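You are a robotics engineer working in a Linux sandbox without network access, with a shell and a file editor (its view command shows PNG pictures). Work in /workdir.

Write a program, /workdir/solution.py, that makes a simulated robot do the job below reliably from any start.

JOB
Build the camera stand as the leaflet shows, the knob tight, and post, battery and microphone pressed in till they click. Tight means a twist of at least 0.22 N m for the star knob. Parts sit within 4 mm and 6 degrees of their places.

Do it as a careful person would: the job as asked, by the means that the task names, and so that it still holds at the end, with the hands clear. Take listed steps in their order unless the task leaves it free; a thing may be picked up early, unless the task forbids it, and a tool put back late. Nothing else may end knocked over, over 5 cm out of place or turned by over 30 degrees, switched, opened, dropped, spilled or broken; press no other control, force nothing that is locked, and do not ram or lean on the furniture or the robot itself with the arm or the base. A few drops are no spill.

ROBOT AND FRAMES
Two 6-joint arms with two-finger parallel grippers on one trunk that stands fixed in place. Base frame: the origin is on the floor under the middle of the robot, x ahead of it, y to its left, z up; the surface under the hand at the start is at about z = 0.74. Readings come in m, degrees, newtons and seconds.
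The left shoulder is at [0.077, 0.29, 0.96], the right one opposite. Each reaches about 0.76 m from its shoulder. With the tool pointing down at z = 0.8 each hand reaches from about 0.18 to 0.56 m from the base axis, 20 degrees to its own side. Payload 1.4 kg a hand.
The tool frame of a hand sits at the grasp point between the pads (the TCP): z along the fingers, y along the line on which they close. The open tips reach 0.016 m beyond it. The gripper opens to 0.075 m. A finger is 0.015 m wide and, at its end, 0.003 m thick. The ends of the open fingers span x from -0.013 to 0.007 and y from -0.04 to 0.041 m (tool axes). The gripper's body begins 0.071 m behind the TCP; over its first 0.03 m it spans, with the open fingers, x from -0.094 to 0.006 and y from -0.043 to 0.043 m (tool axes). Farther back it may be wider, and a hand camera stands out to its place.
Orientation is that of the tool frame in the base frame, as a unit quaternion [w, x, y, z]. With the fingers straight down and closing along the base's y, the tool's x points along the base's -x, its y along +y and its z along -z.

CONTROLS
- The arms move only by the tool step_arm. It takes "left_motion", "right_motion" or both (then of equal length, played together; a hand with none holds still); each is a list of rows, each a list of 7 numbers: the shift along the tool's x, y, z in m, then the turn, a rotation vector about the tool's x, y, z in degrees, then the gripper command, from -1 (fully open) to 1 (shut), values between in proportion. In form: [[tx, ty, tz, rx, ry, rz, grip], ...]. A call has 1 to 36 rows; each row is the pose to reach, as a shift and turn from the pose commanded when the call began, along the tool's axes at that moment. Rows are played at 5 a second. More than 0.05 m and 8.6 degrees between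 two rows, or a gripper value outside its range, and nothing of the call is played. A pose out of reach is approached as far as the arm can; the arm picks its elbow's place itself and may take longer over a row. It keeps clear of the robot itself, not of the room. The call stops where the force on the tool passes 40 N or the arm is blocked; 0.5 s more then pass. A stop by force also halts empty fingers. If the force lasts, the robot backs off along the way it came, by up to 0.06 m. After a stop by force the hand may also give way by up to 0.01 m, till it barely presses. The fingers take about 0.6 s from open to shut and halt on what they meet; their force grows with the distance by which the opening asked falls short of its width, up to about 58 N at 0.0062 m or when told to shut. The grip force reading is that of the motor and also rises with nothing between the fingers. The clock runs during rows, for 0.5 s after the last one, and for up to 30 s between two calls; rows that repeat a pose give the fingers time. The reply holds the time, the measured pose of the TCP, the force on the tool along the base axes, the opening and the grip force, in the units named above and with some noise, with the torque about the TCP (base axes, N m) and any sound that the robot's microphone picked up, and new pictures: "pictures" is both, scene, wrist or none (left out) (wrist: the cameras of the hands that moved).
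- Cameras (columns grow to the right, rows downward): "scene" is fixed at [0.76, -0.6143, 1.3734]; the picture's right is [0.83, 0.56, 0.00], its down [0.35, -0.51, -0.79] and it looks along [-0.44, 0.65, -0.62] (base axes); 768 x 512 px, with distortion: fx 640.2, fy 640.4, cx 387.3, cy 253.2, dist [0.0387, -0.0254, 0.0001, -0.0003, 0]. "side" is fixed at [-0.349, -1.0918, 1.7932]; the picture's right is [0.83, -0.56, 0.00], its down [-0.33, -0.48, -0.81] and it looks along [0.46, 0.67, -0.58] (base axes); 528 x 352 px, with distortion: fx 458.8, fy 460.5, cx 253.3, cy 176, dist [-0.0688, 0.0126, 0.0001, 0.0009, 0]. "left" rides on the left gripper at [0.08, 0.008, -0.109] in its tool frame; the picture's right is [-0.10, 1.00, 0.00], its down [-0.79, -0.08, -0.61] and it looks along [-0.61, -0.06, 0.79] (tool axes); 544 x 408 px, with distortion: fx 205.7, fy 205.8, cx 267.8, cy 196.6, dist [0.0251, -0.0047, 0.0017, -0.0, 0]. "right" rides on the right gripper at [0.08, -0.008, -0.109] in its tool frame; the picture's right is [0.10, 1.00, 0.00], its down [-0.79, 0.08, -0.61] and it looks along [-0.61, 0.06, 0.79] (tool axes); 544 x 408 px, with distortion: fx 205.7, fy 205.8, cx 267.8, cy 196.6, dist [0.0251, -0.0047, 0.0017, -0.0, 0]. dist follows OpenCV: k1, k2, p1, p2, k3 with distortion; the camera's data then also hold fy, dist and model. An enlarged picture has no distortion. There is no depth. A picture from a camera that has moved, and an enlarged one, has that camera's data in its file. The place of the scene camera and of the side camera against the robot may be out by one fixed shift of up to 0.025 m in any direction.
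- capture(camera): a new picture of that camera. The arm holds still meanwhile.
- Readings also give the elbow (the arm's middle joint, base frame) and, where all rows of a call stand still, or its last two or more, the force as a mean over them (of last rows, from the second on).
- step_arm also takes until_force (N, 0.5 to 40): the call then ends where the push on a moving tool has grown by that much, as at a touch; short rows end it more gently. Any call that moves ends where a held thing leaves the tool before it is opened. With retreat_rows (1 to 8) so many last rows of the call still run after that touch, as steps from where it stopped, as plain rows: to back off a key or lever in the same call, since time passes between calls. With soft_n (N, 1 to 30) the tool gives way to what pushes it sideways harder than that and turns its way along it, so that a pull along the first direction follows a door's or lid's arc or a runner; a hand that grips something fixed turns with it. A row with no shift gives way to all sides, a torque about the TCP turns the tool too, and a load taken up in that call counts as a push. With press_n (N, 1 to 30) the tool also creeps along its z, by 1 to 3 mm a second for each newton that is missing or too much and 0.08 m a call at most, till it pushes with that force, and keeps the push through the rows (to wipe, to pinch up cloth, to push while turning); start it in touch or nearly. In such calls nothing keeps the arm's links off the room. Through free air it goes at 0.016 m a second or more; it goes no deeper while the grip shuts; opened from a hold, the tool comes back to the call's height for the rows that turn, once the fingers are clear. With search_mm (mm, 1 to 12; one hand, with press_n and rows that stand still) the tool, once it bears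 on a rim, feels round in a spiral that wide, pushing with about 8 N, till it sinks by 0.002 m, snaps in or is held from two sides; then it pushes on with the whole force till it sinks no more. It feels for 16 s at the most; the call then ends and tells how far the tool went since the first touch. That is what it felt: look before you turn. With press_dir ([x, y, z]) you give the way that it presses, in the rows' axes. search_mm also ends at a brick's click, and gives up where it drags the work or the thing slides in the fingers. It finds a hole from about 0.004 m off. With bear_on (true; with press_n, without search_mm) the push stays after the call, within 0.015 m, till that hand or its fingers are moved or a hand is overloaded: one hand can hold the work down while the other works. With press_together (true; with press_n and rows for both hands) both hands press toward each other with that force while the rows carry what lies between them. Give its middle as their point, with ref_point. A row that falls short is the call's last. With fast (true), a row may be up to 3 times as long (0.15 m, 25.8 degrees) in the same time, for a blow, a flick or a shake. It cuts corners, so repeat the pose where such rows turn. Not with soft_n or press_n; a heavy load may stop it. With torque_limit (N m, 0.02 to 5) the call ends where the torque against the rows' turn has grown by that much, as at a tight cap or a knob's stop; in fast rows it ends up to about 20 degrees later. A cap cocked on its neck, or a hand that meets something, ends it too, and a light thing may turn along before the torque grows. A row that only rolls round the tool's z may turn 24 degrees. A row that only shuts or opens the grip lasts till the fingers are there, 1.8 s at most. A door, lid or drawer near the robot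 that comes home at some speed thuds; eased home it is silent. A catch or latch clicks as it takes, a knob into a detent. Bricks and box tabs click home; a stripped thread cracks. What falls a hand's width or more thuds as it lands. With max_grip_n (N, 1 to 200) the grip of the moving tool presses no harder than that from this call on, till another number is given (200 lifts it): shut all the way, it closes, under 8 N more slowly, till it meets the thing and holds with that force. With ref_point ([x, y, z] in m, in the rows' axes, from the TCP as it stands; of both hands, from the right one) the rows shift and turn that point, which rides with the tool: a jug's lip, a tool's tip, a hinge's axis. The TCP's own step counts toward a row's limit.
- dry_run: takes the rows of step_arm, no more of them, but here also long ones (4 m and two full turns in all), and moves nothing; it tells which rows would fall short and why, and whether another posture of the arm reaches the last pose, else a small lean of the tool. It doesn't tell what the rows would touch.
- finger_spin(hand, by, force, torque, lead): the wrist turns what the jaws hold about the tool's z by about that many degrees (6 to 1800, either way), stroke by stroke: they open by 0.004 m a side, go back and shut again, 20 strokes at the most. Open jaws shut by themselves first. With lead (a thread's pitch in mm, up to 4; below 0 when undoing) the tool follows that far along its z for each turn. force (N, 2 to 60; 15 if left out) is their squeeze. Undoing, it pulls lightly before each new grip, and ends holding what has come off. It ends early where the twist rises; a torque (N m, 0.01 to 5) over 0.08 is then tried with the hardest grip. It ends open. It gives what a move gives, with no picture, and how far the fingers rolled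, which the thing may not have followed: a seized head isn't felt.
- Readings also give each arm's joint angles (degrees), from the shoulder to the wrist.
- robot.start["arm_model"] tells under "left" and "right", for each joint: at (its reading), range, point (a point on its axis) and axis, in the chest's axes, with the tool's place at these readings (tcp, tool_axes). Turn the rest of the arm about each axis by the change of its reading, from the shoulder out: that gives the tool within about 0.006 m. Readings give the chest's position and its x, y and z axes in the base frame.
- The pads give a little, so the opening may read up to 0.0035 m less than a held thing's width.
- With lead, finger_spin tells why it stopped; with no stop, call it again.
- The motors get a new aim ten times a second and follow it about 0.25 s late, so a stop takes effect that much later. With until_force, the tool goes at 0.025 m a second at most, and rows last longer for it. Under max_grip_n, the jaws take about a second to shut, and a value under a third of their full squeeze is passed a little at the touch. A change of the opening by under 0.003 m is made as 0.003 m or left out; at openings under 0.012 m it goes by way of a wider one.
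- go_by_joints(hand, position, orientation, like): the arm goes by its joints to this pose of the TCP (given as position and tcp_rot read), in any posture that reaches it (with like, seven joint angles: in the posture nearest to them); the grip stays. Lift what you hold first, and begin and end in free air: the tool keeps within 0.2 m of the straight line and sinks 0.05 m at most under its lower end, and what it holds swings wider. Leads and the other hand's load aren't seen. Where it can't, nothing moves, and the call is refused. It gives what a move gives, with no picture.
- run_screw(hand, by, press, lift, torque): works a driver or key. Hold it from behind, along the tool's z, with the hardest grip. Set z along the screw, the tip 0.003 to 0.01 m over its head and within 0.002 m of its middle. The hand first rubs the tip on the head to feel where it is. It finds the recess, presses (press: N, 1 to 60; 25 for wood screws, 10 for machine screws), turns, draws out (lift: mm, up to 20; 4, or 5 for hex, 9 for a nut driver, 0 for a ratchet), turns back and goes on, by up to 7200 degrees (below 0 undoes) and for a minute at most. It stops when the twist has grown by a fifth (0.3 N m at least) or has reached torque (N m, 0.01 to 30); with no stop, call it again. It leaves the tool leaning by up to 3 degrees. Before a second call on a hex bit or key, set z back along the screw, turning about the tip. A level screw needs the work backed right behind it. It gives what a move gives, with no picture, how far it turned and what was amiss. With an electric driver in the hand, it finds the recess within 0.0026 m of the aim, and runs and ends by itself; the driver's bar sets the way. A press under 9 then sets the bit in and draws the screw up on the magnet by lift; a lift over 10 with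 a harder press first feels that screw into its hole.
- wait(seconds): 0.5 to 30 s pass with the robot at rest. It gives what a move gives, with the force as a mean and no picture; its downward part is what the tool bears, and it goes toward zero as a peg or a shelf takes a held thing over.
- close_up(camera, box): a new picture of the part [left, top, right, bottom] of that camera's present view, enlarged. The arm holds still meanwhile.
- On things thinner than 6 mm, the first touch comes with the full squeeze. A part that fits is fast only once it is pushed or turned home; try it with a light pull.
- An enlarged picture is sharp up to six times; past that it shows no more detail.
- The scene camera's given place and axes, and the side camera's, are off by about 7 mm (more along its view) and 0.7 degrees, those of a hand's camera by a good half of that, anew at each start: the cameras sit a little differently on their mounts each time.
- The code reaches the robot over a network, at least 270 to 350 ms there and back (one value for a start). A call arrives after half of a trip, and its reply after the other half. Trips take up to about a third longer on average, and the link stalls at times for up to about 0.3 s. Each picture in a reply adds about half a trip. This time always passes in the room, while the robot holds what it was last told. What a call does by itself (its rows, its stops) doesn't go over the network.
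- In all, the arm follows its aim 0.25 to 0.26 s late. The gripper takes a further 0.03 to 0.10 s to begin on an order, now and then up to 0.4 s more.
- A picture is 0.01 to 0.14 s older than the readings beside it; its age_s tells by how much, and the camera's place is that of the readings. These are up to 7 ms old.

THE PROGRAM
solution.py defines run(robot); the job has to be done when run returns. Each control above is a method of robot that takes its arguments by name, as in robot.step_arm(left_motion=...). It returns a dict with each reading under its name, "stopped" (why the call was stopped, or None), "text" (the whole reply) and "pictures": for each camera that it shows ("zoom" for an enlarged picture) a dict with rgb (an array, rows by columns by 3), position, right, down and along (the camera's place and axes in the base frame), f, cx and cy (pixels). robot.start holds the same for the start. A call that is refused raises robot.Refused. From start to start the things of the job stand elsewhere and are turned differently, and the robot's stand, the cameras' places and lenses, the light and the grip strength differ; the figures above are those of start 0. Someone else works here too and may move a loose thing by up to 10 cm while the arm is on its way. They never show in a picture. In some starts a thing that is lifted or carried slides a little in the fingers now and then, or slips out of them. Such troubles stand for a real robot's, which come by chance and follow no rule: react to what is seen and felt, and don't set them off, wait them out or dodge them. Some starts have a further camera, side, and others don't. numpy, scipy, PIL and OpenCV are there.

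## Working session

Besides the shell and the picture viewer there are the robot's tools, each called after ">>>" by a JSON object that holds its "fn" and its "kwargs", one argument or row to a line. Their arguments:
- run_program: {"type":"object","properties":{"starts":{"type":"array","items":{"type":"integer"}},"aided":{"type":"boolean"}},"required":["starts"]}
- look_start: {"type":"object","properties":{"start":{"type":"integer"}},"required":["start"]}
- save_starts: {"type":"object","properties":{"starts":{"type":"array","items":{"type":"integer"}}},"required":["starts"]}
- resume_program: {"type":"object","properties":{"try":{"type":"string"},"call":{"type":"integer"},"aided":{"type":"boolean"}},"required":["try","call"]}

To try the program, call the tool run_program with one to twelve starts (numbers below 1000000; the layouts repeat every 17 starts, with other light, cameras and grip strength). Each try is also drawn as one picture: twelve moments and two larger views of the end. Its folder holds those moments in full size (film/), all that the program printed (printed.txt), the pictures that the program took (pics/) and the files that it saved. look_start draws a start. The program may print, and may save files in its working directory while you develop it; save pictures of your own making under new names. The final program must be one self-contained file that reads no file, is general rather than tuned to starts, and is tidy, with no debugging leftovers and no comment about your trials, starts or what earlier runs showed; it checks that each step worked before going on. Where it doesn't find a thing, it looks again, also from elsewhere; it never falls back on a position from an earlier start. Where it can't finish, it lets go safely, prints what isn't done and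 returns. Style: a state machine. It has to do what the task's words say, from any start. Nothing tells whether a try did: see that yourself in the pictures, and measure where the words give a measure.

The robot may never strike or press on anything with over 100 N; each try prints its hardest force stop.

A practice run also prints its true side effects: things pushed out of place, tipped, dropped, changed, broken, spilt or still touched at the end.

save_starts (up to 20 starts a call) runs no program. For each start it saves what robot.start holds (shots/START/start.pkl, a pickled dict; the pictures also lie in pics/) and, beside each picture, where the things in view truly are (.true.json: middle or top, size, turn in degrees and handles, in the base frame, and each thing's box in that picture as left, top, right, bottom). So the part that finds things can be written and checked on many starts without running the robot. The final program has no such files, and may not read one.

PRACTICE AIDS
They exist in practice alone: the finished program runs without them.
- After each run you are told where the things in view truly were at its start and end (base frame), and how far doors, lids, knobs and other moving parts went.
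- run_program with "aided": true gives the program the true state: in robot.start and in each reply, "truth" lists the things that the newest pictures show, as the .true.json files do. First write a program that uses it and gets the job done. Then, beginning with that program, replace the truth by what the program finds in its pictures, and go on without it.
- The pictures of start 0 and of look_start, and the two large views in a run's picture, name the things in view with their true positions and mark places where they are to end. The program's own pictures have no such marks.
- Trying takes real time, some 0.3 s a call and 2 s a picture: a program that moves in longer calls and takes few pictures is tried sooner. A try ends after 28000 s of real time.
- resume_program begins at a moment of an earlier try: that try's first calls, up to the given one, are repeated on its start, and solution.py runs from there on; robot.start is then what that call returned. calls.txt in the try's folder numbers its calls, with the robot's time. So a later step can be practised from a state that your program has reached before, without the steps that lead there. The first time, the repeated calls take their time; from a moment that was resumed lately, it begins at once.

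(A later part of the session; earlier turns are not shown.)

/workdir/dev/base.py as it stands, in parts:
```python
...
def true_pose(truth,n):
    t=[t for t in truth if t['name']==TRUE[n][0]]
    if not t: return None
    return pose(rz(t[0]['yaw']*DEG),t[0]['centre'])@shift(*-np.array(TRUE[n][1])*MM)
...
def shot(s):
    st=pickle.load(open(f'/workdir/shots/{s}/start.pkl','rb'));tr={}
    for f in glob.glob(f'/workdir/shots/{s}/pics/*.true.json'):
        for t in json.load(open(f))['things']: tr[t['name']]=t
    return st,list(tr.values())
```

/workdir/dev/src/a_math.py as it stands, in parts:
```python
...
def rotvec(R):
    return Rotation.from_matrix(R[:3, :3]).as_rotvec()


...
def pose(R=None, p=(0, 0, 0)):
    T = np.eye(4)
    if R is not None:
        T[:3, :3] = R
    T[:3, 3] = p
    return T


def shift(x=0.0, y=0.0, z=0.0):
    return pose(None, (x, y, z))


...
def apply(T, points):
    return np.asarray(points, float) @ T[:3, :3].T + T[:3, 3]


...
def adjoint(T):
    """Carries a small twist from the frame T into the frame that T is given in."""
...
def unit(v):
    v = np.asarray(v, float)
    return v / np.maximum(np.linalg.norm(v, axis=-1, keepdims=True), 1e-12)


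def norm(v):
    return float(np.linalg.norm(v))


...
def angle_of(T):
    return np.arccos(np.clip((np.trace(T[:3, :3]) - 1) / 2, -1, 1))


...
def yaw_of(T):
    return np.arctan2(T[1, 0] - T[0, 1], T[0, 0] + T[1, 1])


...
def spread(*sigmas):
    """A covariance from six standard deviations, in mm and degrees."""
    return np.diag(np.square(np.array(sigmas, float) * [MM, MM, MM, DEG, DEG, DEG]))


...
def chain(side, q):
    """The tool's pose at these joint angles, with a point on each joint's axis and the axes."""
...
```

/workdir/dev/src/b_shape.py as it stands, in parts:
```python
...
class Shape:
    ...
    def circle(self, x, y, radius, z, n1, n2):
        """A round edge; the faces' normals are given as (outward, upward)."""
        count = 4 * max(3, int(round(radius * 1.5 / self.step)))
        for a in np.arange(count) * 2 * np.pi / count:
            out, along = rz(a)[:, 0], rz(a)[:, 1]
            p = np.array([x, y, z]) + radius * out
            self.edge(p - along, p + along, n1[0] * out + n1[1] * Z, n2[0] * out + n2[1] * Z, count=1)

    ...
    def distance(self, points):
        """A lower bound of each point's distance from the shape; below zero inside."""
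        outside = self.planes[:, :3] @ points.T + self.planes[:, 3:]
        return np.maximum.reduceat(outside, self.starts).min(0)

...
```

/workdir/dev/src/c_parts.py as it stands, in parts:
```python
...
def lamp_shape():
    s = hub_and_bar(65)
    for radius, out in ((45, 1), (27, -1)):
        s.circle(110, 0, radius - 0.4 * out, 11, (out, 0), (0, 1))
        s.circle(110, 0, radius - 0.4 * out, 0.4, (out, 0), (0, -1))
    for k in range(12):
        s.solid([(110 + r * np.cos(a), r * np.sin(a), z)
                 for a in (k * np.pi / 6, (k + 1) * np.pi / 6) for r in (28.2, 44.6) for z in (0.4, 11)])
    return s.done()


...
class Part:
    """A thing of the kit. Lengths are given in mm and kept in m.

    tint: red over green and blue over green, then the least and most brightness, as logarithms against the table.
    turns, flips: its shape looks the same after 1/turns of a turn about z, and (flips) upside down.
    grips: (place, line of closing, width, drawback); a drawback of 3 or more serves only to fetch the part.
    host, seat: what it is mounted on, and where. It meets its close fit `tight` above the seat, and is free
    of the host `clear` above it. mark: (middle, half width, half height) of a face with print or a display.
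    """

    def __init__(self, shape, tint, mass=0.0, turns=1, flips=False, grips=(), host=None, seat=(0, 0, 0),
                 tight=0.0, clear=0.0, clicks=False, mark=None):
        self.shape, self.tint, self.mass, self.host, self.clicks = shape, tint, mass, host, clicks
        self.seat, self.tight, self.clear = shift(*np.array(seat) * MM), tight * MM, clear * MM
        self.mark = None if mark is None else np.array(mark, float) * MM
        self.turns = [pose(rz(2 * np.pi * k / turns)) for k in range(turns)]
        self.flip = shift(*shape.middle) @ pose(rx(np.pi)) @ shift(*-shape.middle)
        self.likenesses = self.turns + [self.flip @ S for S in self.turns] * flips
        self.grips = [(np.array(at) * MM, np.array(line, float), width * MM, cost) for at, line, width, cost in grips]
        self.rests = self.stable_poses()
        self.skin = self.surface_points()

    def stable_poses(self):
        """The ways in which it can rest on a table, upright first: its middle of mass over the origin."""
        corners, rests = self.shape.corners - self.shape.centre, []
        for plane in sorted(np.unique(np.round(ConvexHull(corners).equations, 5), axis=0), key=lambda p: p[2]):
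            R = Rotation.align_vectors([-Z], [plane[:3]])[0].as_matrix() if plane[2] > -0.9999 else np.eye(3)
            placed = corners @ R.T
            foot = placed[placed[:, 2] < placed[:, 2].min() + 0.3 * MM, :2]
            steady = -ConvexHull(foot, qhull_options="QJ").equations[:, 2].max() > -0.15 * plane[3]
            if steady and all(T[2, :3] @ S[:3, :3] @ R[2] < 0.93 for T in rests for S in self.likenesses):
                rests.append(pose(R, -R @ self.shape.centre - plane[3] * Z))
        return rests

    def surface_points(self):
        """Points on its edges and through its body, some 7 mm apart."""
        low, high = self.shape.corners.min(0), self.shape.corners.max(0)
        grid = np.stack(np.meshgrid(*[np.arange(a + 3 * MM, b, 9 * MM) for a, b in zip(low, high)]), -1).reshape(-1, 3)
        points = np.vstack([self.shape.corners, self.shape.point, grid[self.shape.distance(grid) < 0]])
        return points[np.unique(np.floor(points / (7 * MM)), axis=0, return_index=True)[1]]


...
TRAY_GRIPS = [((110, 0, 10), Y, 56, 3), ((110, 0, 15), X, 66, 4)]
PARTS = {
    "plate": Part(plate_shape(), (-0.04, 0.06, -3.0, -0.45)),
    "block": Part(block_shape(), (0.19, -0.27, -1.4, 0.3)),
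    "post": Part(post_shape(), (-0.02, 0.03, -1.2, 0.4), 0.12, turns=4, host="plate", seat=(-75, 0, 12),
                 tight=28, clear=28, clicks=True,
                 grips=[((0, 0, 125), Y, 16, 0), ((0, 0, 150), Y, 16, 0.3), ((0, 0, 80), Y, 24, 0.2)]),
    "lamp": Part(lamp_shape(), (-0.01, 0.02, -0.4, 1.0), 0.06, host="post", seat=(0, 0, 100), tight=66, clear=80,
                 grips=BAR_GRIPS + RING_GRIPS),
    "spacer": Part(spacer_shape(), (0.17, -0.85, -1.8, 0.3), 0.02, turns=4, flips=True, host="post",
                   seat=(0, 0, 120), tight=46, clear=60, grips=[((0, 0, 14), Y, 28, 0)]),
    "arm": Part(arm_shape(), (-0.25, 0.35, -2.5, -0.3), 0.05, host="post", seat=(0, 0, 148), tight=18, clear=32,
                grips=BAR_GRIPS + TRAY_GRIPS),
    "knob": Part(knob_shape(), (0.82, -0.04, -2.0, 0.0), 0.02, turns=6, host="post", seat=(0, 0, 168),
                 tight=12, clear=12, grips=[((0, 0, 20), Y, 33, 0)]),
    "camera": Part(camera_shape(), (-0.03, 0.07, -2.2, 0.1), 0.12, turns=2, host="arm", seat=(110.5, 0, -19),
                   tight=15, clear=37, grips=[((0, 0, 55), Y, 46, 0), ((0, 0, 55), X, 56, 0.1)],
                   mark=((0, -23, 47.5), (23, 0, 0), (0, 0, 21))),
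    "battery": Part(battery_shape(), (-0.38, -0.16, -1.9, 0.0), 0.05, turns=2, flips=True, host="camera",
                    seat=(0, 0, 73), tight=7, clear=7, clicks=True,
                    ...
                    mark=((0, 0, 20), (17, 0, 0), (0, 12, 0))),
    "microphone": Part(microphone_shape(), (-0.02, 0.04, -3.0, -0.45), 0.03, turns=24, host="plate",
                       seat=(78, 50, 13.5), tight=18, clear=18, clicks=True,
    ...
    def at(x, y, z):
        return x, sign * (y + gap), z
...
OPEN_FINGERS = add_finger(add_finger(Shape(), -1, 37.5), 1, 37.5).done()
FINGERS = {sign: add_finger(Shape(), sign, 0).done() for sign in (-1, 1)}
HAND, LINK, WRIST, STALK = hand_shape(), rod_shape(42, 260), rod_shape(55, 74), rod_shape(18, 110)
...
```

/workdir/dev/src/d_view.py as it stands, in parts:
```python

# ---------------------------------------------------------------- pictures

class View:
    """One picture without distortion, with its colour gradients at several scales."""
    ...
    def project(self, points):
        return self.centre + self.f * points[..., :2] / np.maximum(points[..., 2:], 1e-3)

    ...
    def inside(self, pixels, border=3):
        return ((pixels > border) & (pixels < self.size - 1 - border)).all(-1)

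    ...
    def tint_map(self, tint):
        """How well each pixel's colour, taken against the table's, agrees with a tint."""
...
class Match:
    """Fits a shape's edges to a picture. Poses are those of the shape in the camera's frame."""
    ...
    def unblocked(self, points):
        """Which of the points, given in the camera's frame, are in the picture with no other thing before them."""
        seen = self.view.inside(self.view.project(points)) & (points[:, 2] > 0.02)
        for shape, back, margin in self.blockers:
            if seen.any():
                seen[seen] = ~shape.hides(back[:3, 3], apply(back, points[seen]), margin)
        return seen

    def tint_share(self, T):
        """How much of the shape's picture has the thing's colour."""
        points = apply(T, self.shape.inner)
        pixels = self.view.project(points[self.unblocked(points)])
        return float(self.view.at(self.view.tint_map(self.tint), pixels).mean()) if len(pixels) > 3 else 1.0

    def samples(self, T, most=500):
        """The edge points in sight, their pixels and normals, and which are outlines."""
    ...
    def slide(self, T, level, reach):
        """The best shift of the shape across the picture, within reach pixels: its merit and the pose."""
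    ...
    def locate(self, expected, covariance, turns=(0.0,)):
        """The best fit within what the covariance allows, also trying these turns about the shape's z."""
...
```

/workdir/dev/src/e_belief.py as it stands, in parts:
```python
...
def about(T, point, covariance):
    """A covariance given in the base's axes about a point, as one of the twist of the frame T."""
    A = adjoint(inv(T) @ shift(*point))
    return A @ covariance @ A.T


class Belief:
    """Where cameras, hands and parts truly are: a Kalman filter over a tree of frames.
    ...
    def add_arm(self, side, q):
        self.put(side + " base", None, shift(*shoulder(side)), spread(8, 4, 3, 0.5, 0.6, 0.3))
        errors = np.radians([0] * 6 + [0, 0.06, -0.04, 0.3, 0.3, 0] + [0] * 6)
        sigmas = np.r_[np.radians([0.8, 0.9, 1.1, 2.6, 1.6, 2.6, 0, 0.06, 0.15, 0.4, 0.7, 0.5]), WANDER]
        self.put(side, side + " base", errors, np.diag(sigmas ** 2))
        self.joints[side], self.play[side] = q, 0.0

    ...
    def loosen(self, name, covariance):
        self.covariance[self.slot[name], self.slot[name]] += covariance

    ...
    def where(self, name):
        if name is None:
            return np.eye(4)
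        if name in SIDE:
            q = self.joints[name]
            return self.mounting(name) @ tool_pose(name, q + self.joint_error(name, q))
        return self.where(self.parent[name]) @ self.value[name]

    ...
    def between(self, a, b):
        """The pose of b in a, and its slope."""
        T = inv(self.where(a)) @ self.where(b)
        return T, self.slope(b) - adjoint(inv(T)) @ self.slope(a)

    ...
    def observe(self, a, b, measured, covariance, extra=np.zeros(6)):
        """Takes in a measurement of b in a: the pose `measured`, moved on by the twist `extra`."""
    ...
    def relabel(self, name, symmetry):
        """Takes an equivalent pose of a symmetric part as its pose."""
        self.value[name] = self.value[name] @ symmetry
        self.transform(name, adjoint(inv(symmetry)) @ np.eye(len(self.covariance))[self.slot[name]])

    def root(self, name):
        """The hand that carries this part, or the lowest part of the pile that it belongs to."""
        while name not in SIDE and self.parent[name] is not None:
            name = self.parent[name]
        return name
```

```bash
cd /workdir/dev; export OMP_NUM_THREADS=1 OPENBLAS_NUM_THREADS=1; python3 - <<'E'
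s=open('src/c_parts.py').read()
a=s.index("    def stable_poses");b=s.index("    def surface_points")
s=s[:a]+'''    def resting(self, up):
        """Its pose on a table at height 0 with this direction up, and its centre of mass over the origin."""
        R = Rotation.align_vectors([Z, X], [unit(up), np.cross(Y + 0.01 * Z, up)], [1, 1e-6])[0].as_matrix()
        T = pose(R, -R @ self.shape.centre)
        return shift(z=-apply(T, self.shape.corners)[:, 2].min()) @ T

'''+s[b:]
s=s.replace("self.rests = self.stable_poses()","self.rests = [self.resting(up) for up in ups]")
s=s.replace("mass=0.0, turns=1, flips=False, grips=(),","mass=0.0, ups=(Z,), turns=1, flips=False, grips=(),")
s=s.replace("    turns, flips: its","    ups: which of its directions point up when it rests on the table; the first is how it is laid out.\n    turns, flips: its")
s=s.replace("0.12, turns=4, host=\"plate\"","0.12, (X, Z), turns=4, host=\"plate\"").replace("0.06, host=\"post\"","0.06, (Z, (-0.06, 0, -1)), host=\"post\"").replace("0.02, turns=4,","0.02, (Z, X), turns=4,")
s=s.replace("0.05, host=\"post\"","0.05,\n                (Z, (-0.02, 0, -1), (0.14, 1, 0), (0.14, -1, 0)), host=\"post\"").replace("0.02, turns=6,","0.02, (Z, -Z, (0, 1, 0.43)), turns=6,").replace("0.12, turns=2,","0.12, (Z, X, Y, -Z), turns=2,").replace("0.05, turns=2,","0.05, (Z, X, Y), turns=2,").replace("0.03, turns=24,","0.03, ((1, 0, 0.075),), turns=24,")
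s=s.replace("for z in (0.4, 11)])","for z in (0, 11)])")
s=s.replace("PARTS = {",'''PARTS = {''')
open('src/c_parts.py','w').write(s)
E
cat > src/f_sight.py <<'E'


# ------------------------------------------------------------------- sight

SIDE_MOUNTS = {side: pose(Rotation.from_matrix([[0.097 * s, -0.7871, -0.6091], [0.9953, 0.0767 * s, 0.0594 * s],
                                                [0, -0.612, 0.7909]]).as_matrix(), (0.08, -0.008 * s, -0.109))
               for side, s in SIDE.items()}
ON_TABLE = spread(300, 300, 0.3, 0.1, 0.1, 30)
WORK_AREA = np.array([(x, y, TABLE) for x in np.arange(0.2, 0.8, 0.06) for y in np.arange(-0.42, 0.5, 0.06)])


def along_link(a, b):
    z = unit(b - a)
    x = unit(np.cross(z, (0.1, 1, 0.01)))
    return pose(np.array([x, np.cross(z, x), z]).T, a)


class Sight:
    """Keeps the belief true to the pictures: follows the parts that are known and seeks the others."""

    def __init__(self, robot, belief, openings):
        self.robot, self.belief, self.openings = robot, belief, openings
        self.lenses, self.whites, self.frames = {}, {}, {}
        self.marks = {name: 0.0 for name, part in PARTS.items() if part.mark is not None}
        for camera, picture in robot.start["pictures"].items():
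            view = self.lenses[camera] = View(picture)
            if camera in SIDE:
                self.frames[camera] = camera + " eye"
                belief.put(camera + " eye", camera, SIDE_MOUNTS[camera], spread(3.5, 3.5, 6, 0.4, 0.4, 0.4))
            else:
                self.frames[camera] = camera
                belief.put(camera, None, view.stated_pose, spread(14, 14, 18, 0.6, 0.6, 0.6))

    def known(self):
        return [name for name in PARTS if name in self.belief]

    def snap(self, camera, points=None, border=0.02):
        """A new picture: the whole view, or enlarged round these points. None if they are out of view."""
        if points is None:
            return self.develop(camera, self.robot.capture(camera=camera)["pictures"][camera], True)
        lens = self.lenses[camera]
        placed = apply(inv(self.belief.where(self.frames[camera])), points)
        placed = placed[(placed[:, 2] > 0.03) & lens.inside(lens.project(placed), -20)]
        if not len(placed):
            return None
        pixels, margin = lens.project(placed), lens.f * border / np.median(placed[:, 2])
        low, high = pixels.min(0) - margin, pixels.max(0) + margin
        half = lens.size / 2 * np.clip(((high - low) / lens.size).max(), 1 / 6, 0.95)
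        middle = np.clip((low + high) / 2, half, lens.size - half)
        box = [int(round(v)) for v in np.r_[middle - half, middle + half]]
        return self.develop(camera, self.robot.close_up(camera=camera, box=box)["pictures"]["zoom"], False)

    def develop(self, camera, picture, whole):
        view = View(picture)
        view.camera, view.frame = camera, self.frames[camera]
        if whole or camera not in self.whites:
            points = apply(inv(self.belief.where(view.frame)), WORK_AREA[np.abs(WORK_AREA[:, 0] - 0.44) < 0.2])
            seen = Match(view, None, self.blockers(view.frame)).unblocked(points)
            colours = view.at(view.colours, view.project(points[seen]))
            if len(colours) > 15:
                colours = colours[np.argsort(colours.sum(1))]
                self.whites[camera] = np.median(colours[len(colours) // 2:len(colours) * 9 // 10], 0)
        view.white = self.whites.get(camera, np.percentile(view.colours[::8, ::8], 75, (0, 1)))
        return view

    def blockers(self, frame, but=None):
        """Whatever may stand before a thing: its shape, the camera's pose in it, and a margin."""
        belief, things = self.belief, []
        for side in SIDE:
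            tool, mounting = belief.where(side), belief.mounting(side)
            things += [(FINGERS[s], tool @ shift(y=s * self.openings[side] / 2), 1.5 * MM) for s in (-1, 1)]
            things.append((HAND, tool, 4 * MM))
            if frame != side + " eye":
                joints = apply(mounting, chain(side, belief.joints[side])[1])
                stalk = apply(tool, [(-0.015, 0, -0.15), (0.09, 0, -0.115)])
                things += [(shape, along_link(a, b), 0.0) for shape, a, b in (
                    (LINK, joints[1], joints[2]), (LINK, joints[2], joints[3]), (WRIST, joints[3], joints[4]),
                    (STALK, *stalk))]
        things += [(PARTS[name].shape, belief.where(name), 0.8 * MM) for name in self.known() if name != but]
        eye = belief.where(frame)
        return [(shape, inv(T) @ eye, margin) for shape, T, margin in things]

    def matcher(self, view, name):
        return Match(view, PARTS[name].shape, self.blockers(view.frame, name), PARTS[name].tint)

    def take_in(self, view, name, fit):
        covariance = np.linalg.inv(fit.information + np.linalg.inv(spread(200, 200, 200, 100, 100, 100)))
        self.belief.observe(view.frame, name, fit.pose, covariance, covariance @ fit.pull)

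    def calibrate(self, view):
        """Places a hand's camera on its hand by the open fingers."""
        expected, covariance = self.belief.doubt(view.frame, view.camera)
        fit = Match(view, OPEN_FINGERS).locate(expected, covariance)
        trace("fingers", view.camera, fit and round(fit.score, 2))  #dev
        if fit is None or fit.score < 0.5:
            return False
        fit.information = np.linalg.inv(np.linalg.inv(fit.information) + spread(0.25, 0.15, 0.3, 0.4, 0.4, 0.4))
        fit.pull = np.zeros(6)
        self.take_in(view, view.camera, fit)
        return True

    def follow(self, view, name, slack=None):
        """Looks for a part where it is believed to be, or within `slack` (a covariance of its pose) of that.

        True if it is there, False if it should be in sight but is not, None if the picture cannot tell.
        """
        match = self.matcher(view, name)
        expected, covariance = self.belief.doubt(view.frame, name)
        match.samples(expected)
        if match.in_sight < 25 or match.in_sight < 0.15 * match.possible:
            return None
        well_seen = match.in_sight > 0.5 * match.possible
        fit = match.locate(expected, 2 * covariance + spread(*SETTLED) + (0 if slack is None else slack))
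        good = fit is not None and self.credible(match, fit, 0.42 if slack is None else 0.48)
        trace_fit(self, view, name, match, fit, expected, good, slack)  #dev
        if not good:
            return False if well_seen else None
        self.belief.loosen(name, spread(*SETTLED) + (0 if slack is None else slack))
        self.take_in(view, name, fit)
        self.read_mark(view, name)
        return True

    @staticmethod
    def credible(match, fit, least):
        return (fit.score > least + 4 / fit.count and fit.count >= 25 and fit.surprise < 5
                and match.tint_share(fit.pose) > 0.35)

    def read_mark(self, view, name):
        """Tells the marked face of a part from the plain one opposite, and turns the belief round if need be."""
        part = PARTS[name]
        if part.mark is None:
            return
        other = part.flip if len(part.likenesses) > len(part.turns) else part.turns[1]
        middle, width, height = part.mark
        face = np.array([middle + a * width + b * height for a in np.linspace(-1, 1, 15) for b in np.linspace(-1, 1, 9)])
        match, T = self.matcher(view, name), self.belief.between(view.frame, name)[0]
        for sign, S in ((1, T), (-1, T @ other)):
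            points = apply(S, face)
            facing = -unit(points.mean(0)) @ S[:3, :3] @ unit(np.cross(width, height))
            pixels = view.project(points[match.unblocked(points)])
            if facing > 0.25 and len(pixels) > 0.6 * len(face) and np.ptp(pixels, axis=0).min() > 14:
                low, high = np.percentile(view.at(view.colours, pixels).mean(1), (8, 92))
                self.marks[name] += sign * facing * np.clip((high - low - 0.38) / 0.2, -1, 1)
                trace("mark", name, sign, round(high - low, 2), round(self.marks[name], 2))  #dev
        if self.marks[name] < 0:
            self.belief.relabel(name, other)
            self.marks[name] *= -1

    def look(self, camera, names, points=None, slack=None, border=0.02):
        """Takes an enlarged picture of some points (or of the first part) and follows the parts in it."""
        if points is None:
            points = apply(self.belief.where(names[0]), PARTS[names[0]].shape.corners)
        view = self.snap(camera, points, border)
        slack = slack or {}
        return {name: view and self.follow(view, name, slack.get(name)) for name in names if name in self.belief}

    def guesses(self, view, name, rests, places):
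        """The likeliest resting poses of a part round these places, each with its merit, the best first."""
        part, eye = PARTS[name], self.belief.where(view.frame)
        match, rough = self.matcher(view, name), Match(view, part.shape, (), part.tint)
        tinted = cv2.integral(view.tint_map(part.tint))
        count = int(np.clip(part.shape.radius / (2 * MM), 12, 40))
        results = []
        for place in places[match.unblocked(apply(inv(eye), places + 0.03 * Z))
                            | match.unblocked(apply(inv(eye), places))]:
            spot = apply(inv(eye), place + 0.01 * Z)
            per_metre = view.f / spot[2]
            (u0, v0), (u1, v1) = (np.clip(view.project(spot) + s * per_metre * (0.04 + 0.5 * part.shape.radius),
                                          0, view.size).astype(int) for s in (-1, 1))
            if (tinted[v1, u1] - tinted[v0, u1] - tinted[v1, u0] + tinted[v0, u0]) / per_metre ** 2 < 2.5e-4:
                continue
            level = int(np.clip(np.round(np.log2(per_metre * np.clip(part.shape.radius / 18, 1.5 * MM, 4 * MM))), 0, 4))
            for rest in rests:
                period = 2 * np.pi / (len(part.turns) if abs(rest[2, 2]) > 0.9 else 1)
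                for yaw in np.linspace(0, period, int(np.ceil(count * period / 2 / np.pi)), endpoint=False):
                    T = inv(eye) @ pose(rz(yaw), place) @ rest
                    merit, moved = rough.slide(T, level, 0.042 * per_metre)
                    ray = eye[:3, :3] @ apply(moved, part.shape.centre)
                    height = TABLE + apply(rest, part.shape.centre)[2]
                    if ray[2] < -0.01:
                        spot = eye[:3, 3] + ray * (height - eye[2, 3]) / ray[2]
                        results.append((merit, pose(rz(yaw), (spot[0], spot[1], place[2])) @ rest))
        results.sort(key=lambda r: -r[0])
        best = []
        for merit, T in results:
            centre = apply(T, part.shape.centre)
            close = sum(norm(centre - apply(S, part.shape.centre)) < 0.03 for _, S in best)
            twin = any(np.abs(apply(T, part.shape.corners) - apply(S, part.shape.corners)).max() < 0.4 * part.shape.radius
                       for _, S in best)
            if close < 3 and not twin and self.free(name, T):
                best.append((merit, T))
            if len(best) == 6 or merit < 0.6 * results[0][0]:
                break
        return best

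    def free(self, name, T):
        """Whether a part could be there without running through another."""
        points = apply(T, PARTS[name].shape.inner)
        return all((PARTS[other].shape.distance(apply(inv(self.belief.where(other)), points)) < -MM).mean() < 0.1
                   for other in self.known() if other != name and self.belief.root(other) != name)

    def judge(self, view, name, T, lean=0.3):
        """Fits a part round a guessed resting pose; gives the fit if it is credible."""
        match, eye = self.matcher(view, name), self.belief.where(view.frame)
        room, doubt = self.belief.doubt(view.frame, None)
        covariance = (about(T, apply(T, PARTS[name].shape.centre), spread(4, 4, lean, lean, lean, 6))
                      + adjoint(inv(T)) @ doubt @ adjoint(inv(T)).T)
        fit = match.locate(inv(eye) @ T, covariance)
        good = fit is not None and fit.share_seen > 0.45 and self.credible(match, fit, 0.36)
        trace_fit(self, view, name, match, fit, inv(eye) @ T, good, "judge")  #dev
        return fit if good else None

    def adopt(self, view, name, T, fit, lean=0.0):
        """Takes a part as resting on the table, seen as the fit says."""
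        part = PARTS[name]
        seen = self.belief.where(view.frame) @ fit.pose
        T = pose(rz(yaw_of(seen @ inv(T)))) @ T
        T[:2, 3] += (apply(seen, part.shape.centre) - apply(T, part.shape.centre))[:2]
        covariance = ON_TABLE + spread(0, 0, lean, lean, lean, 0)
        self.belief.put(name, None, T, about(T, apply(T, part.shape.centre), covariance))
        self.take_in(view, name, fit)
        if name in self.marks:
            self.marks[name] = 0.0
            self.read_mark(view, name)
E
cat > src/_dev.py <<'E'
import os
TRACE={'file':None,'n':0,'pics':False,'t':0}
def trace(*a):
    import numpy as np
    np.set_printoptions(precision=2,suppress=True,linewidth=200)
    if TRACE['file']: print('%.0f'%TRACE['t'],*a,file=TRACE['file'],flush=True)
def trace_fit(sight,view,name,match,fit,expected,good,slack):
    if not TRACE['file']: return
    if not hasattr(view,'id'): TRACE['n']+=1;view.id=TRACE['n'];view.im=np.ascontiguousarray((255*(view.rgb/255.)**0.7).astype(np.uint8));view.k=0
    if fit is None: trace('  fit',view.id,view.camera,name,'none');return
    c=PARTS[name].shape.middle;E=sight.belief.where(view.frame)[:3,:3]
    d=E@(apply(fit.pose,c)-apply(expected,c));r=E@rotvec(fit.pose@inv(expected))
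    trace('  fit',view.id,view.camera,name,'OK ' if good else 'BAD','s%.2f n%d seen%.2f sur%.1f tint%.2f'%(fit.score,fit.count,fit.share_seen,fit.surprise,match.tint_share(fit.pose)),(d*1e3).round(1),(r/DEG).round(1),'' if slack is None else 'slack' if not isinstance(slack,str) else slack)
    if TRACE['pics']:
        for p in match.samples(fit.pose,400)[1]: cv2.circle(view.im,tuple(np.round(p*16).astype(int)),12,(0,255,0) if good else (255,0,0),-1,cv2.LINE_AA,4)
        view.k+=1;cv2.putText(view.im,f'{view.id} {view.camera} {name} {fit.score:.2f}',(4,14*view.k),0,.45,(255,255,0),1,cv2.LINE_AA)
        os.makedirs('ov',exist_ok=True);cv2.imwrite(f'ov/{view.id:03d}.jpg',view.im[:,:,::-1])
E
cat > f1.py <<'E'
from base import *
class R: pass
def err(n,T,W):
    p=PARTS[n]
    if n=='microphone': return norm(apply(T,p.shape.middle)-W[:3,3]-W[:3,:3]@p.shape.middle)*1e3,0
    return norm(apply(T,p.shape.middle)-apply(W,p.shape.middle))*1e3,min(angle_of(inv(T@S)@W) for S in p.likenesses)/DEG
for s in map(int,sys.argv[1].split(',')):
    st,tr=shot(s);rb=R();rb.start=st;b=Belief()
    for h in SIDE: b.add_arm(h,np.radians(np.delete(st[h+'_joint angles'],2)))
    S=Sight(rb,b,{h:.075 for h in SIDE});V={c:S.develop(c,p,True) for c,p in st['pictures'].items()}
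    cal=[S.calibrate(V[h]) for h in SIDE];line=f'{s} {cal} '
    for n in PARTS:
        if n=='post': continue
        t=time.time();W=true_pose(tr,n);res=''
        for c in('scene','left','right'):
            if n in b: res+=c[0]+{True:'+',False:'-',None:'0'}[S.follow(V[c],n)];continue
            g=S.guesses(V[c],n,PARTS[n].rests[:1],WORK_AREA);F=[(S.judge(V[c],n,T),T) for m,T in g];F=[f for f in F if f[0]]
            if F:
                f,T=max(F,key=lambda a:a[0].score);S.adopt(V[c],n,T,f);res+=c[0].upper()+'%.2f'%f.score
        line+=f'|{n[:4]} {res} %.1fs '%(time.time()-t)
        if n in b and W is not None: e=err(n,b.where(n),W);line+='%.0f/%.0f'%e+('!!!' if e[0]>25 or e[1]>8 else '')
        elif W is not None: line+='MISS'
    print(line,flush=True)
E
(python3 f1.py 17,18,19,20 > o1.txt 2>&1 & python3 f1.py 36,38,48,24 > o2.txt 2>&1; wait); cat o1.txt o2.txt
```

```text
17 [True, True] |plat S0.62l+r+ 18.6s 3/0|bloc S0.54l+r- 11.2s 3/178!!!|lamp S0.59l+r+ 17.2s 2/1|spac S0.62l+r+ 0.4s 4/1|arm S0.63l+r+ 11.4s 4/0|knob S0.60l+r+ 0.2s 4/2|came S0.54l+r+ 5.1s 4/0|batt S0.79l+r+ 1.8s 2/0|micr S0.77l+r+ 5.9s 5/0
18 [True, True] |plat S0.68l+r+ 20.3s 7/0|bloc S0.61l+r+ 12.7s 6/0|lamp S0.64l+r0 19.1s 5/0|spac S0.55l+r+ 0.7s 7/1|arm S0.65l+r+ 13.8s 7/1|knob S0.58l+r+ 0.3s 5/2|came S0.51l+r+ 5.0s 4/0|batt S0.74l+r+ 2.1s 7/0|micr S0.63l+r+ 6.7s 7/0
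19 [True, True] |plat S0.74l+r+ 17.5s 2/1|bloc S0.65l+r+ 11.5s 2/1|lamp S0.68l+r+ 19.5s 5/1|spac S0.61l+r+ 0.5s 2/3|arm S0.67l+r+ 14.7s 3/1|knob S0.63l0r0 0.2s 7/5|came S0.57l+r+ 5.7s 5/1|batt S0.80l+r+ 2.3s 3/1|micr S0.67l0r0 4.7s 6/0
20 [True, True] |plat S0.72l+r+ 16.9s 3/0|bloc S0.58l+r0 10.9s 3/0|lamp S0.62l+r+ 18.4s 3/0|spac L0.64r+ 0.8s 5/1|arm S0.72l+r+ 16.2s 3/0|knob S0.68l+r+ 0.2s 3/1|came S0.64l0r+ 4.9s 4/0|batt S0.74l0r+ 2.5s 4/1|micr S0.80l+r+ 5.8s 3/0
36 [True, True] |plat S0.64l+r+ 18.7s 3/0|bloc S0.47l+r+ 13.5s 4/1|lamp S0.55l+r- 17.7s 6/0|spac S0.50l+r+ 0.6s 4/3|arm S0.61l+r+ 11.3s 3/0|knob S0.53l0r0 0.2s 4/5|came S0.56l+r+ 4.6s 5/0|batt S0.73l+r+ 2.4s 2/1|micr S0.70l+r0 5.4s 3/0
38 [True, True] |plat S0.64l+r+ 14.6s 2/0|bloc S0.48l+r+ 10.9s 2/0|lamp S0.54l+r+ 16.9s 4/1|spac S0.59l+r+ 0.4s 3/1|arm L0.69r+ 27.0s 3/0|knob S0.61l+r0 0.2s 3/2|came S0.63l+r+ 5.2s 3/2|batt S0.79l+r+ 1.8s 1/0|micr S0.56l0r0 6.1s 361/0!!!
48 [True, True] |plat S0.55l+r+ 24.6s 5/0|bloc L0.56r+ 20.6s 4/178!!!|lamp S0.45l+r+ 21.0s 3/8!!!|spac L0.56r- 0.3s 3/2|arm S0.58l+r+ 13.6s 4/0|knob S0.57l+r+ 0.2s 5/3|came S0.61l+r+ 6.5s 5/0|batt S0.72l0r+ 2.1s 5/0|micr S0.61l0r0 5.4s 305/0!!!
24 [True, True] |plat S0.67l+r+ 15.5s 1/0|bloc S0.49l+r+ 11.0s 4/0|lamp S0.56l0r+ 21.6s 5/1|spac S0.56l0r+ 0.5s 5/1|arm L0.50r+ 23.4s 4/1|knob S0.63l+r0 0.1s 4/1|came S0.62l+r0 5.0s 2/0|batt S0.80l+r+ 2.2s 2/1|micr L0.49r0 9.4s 306/0!!!
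```

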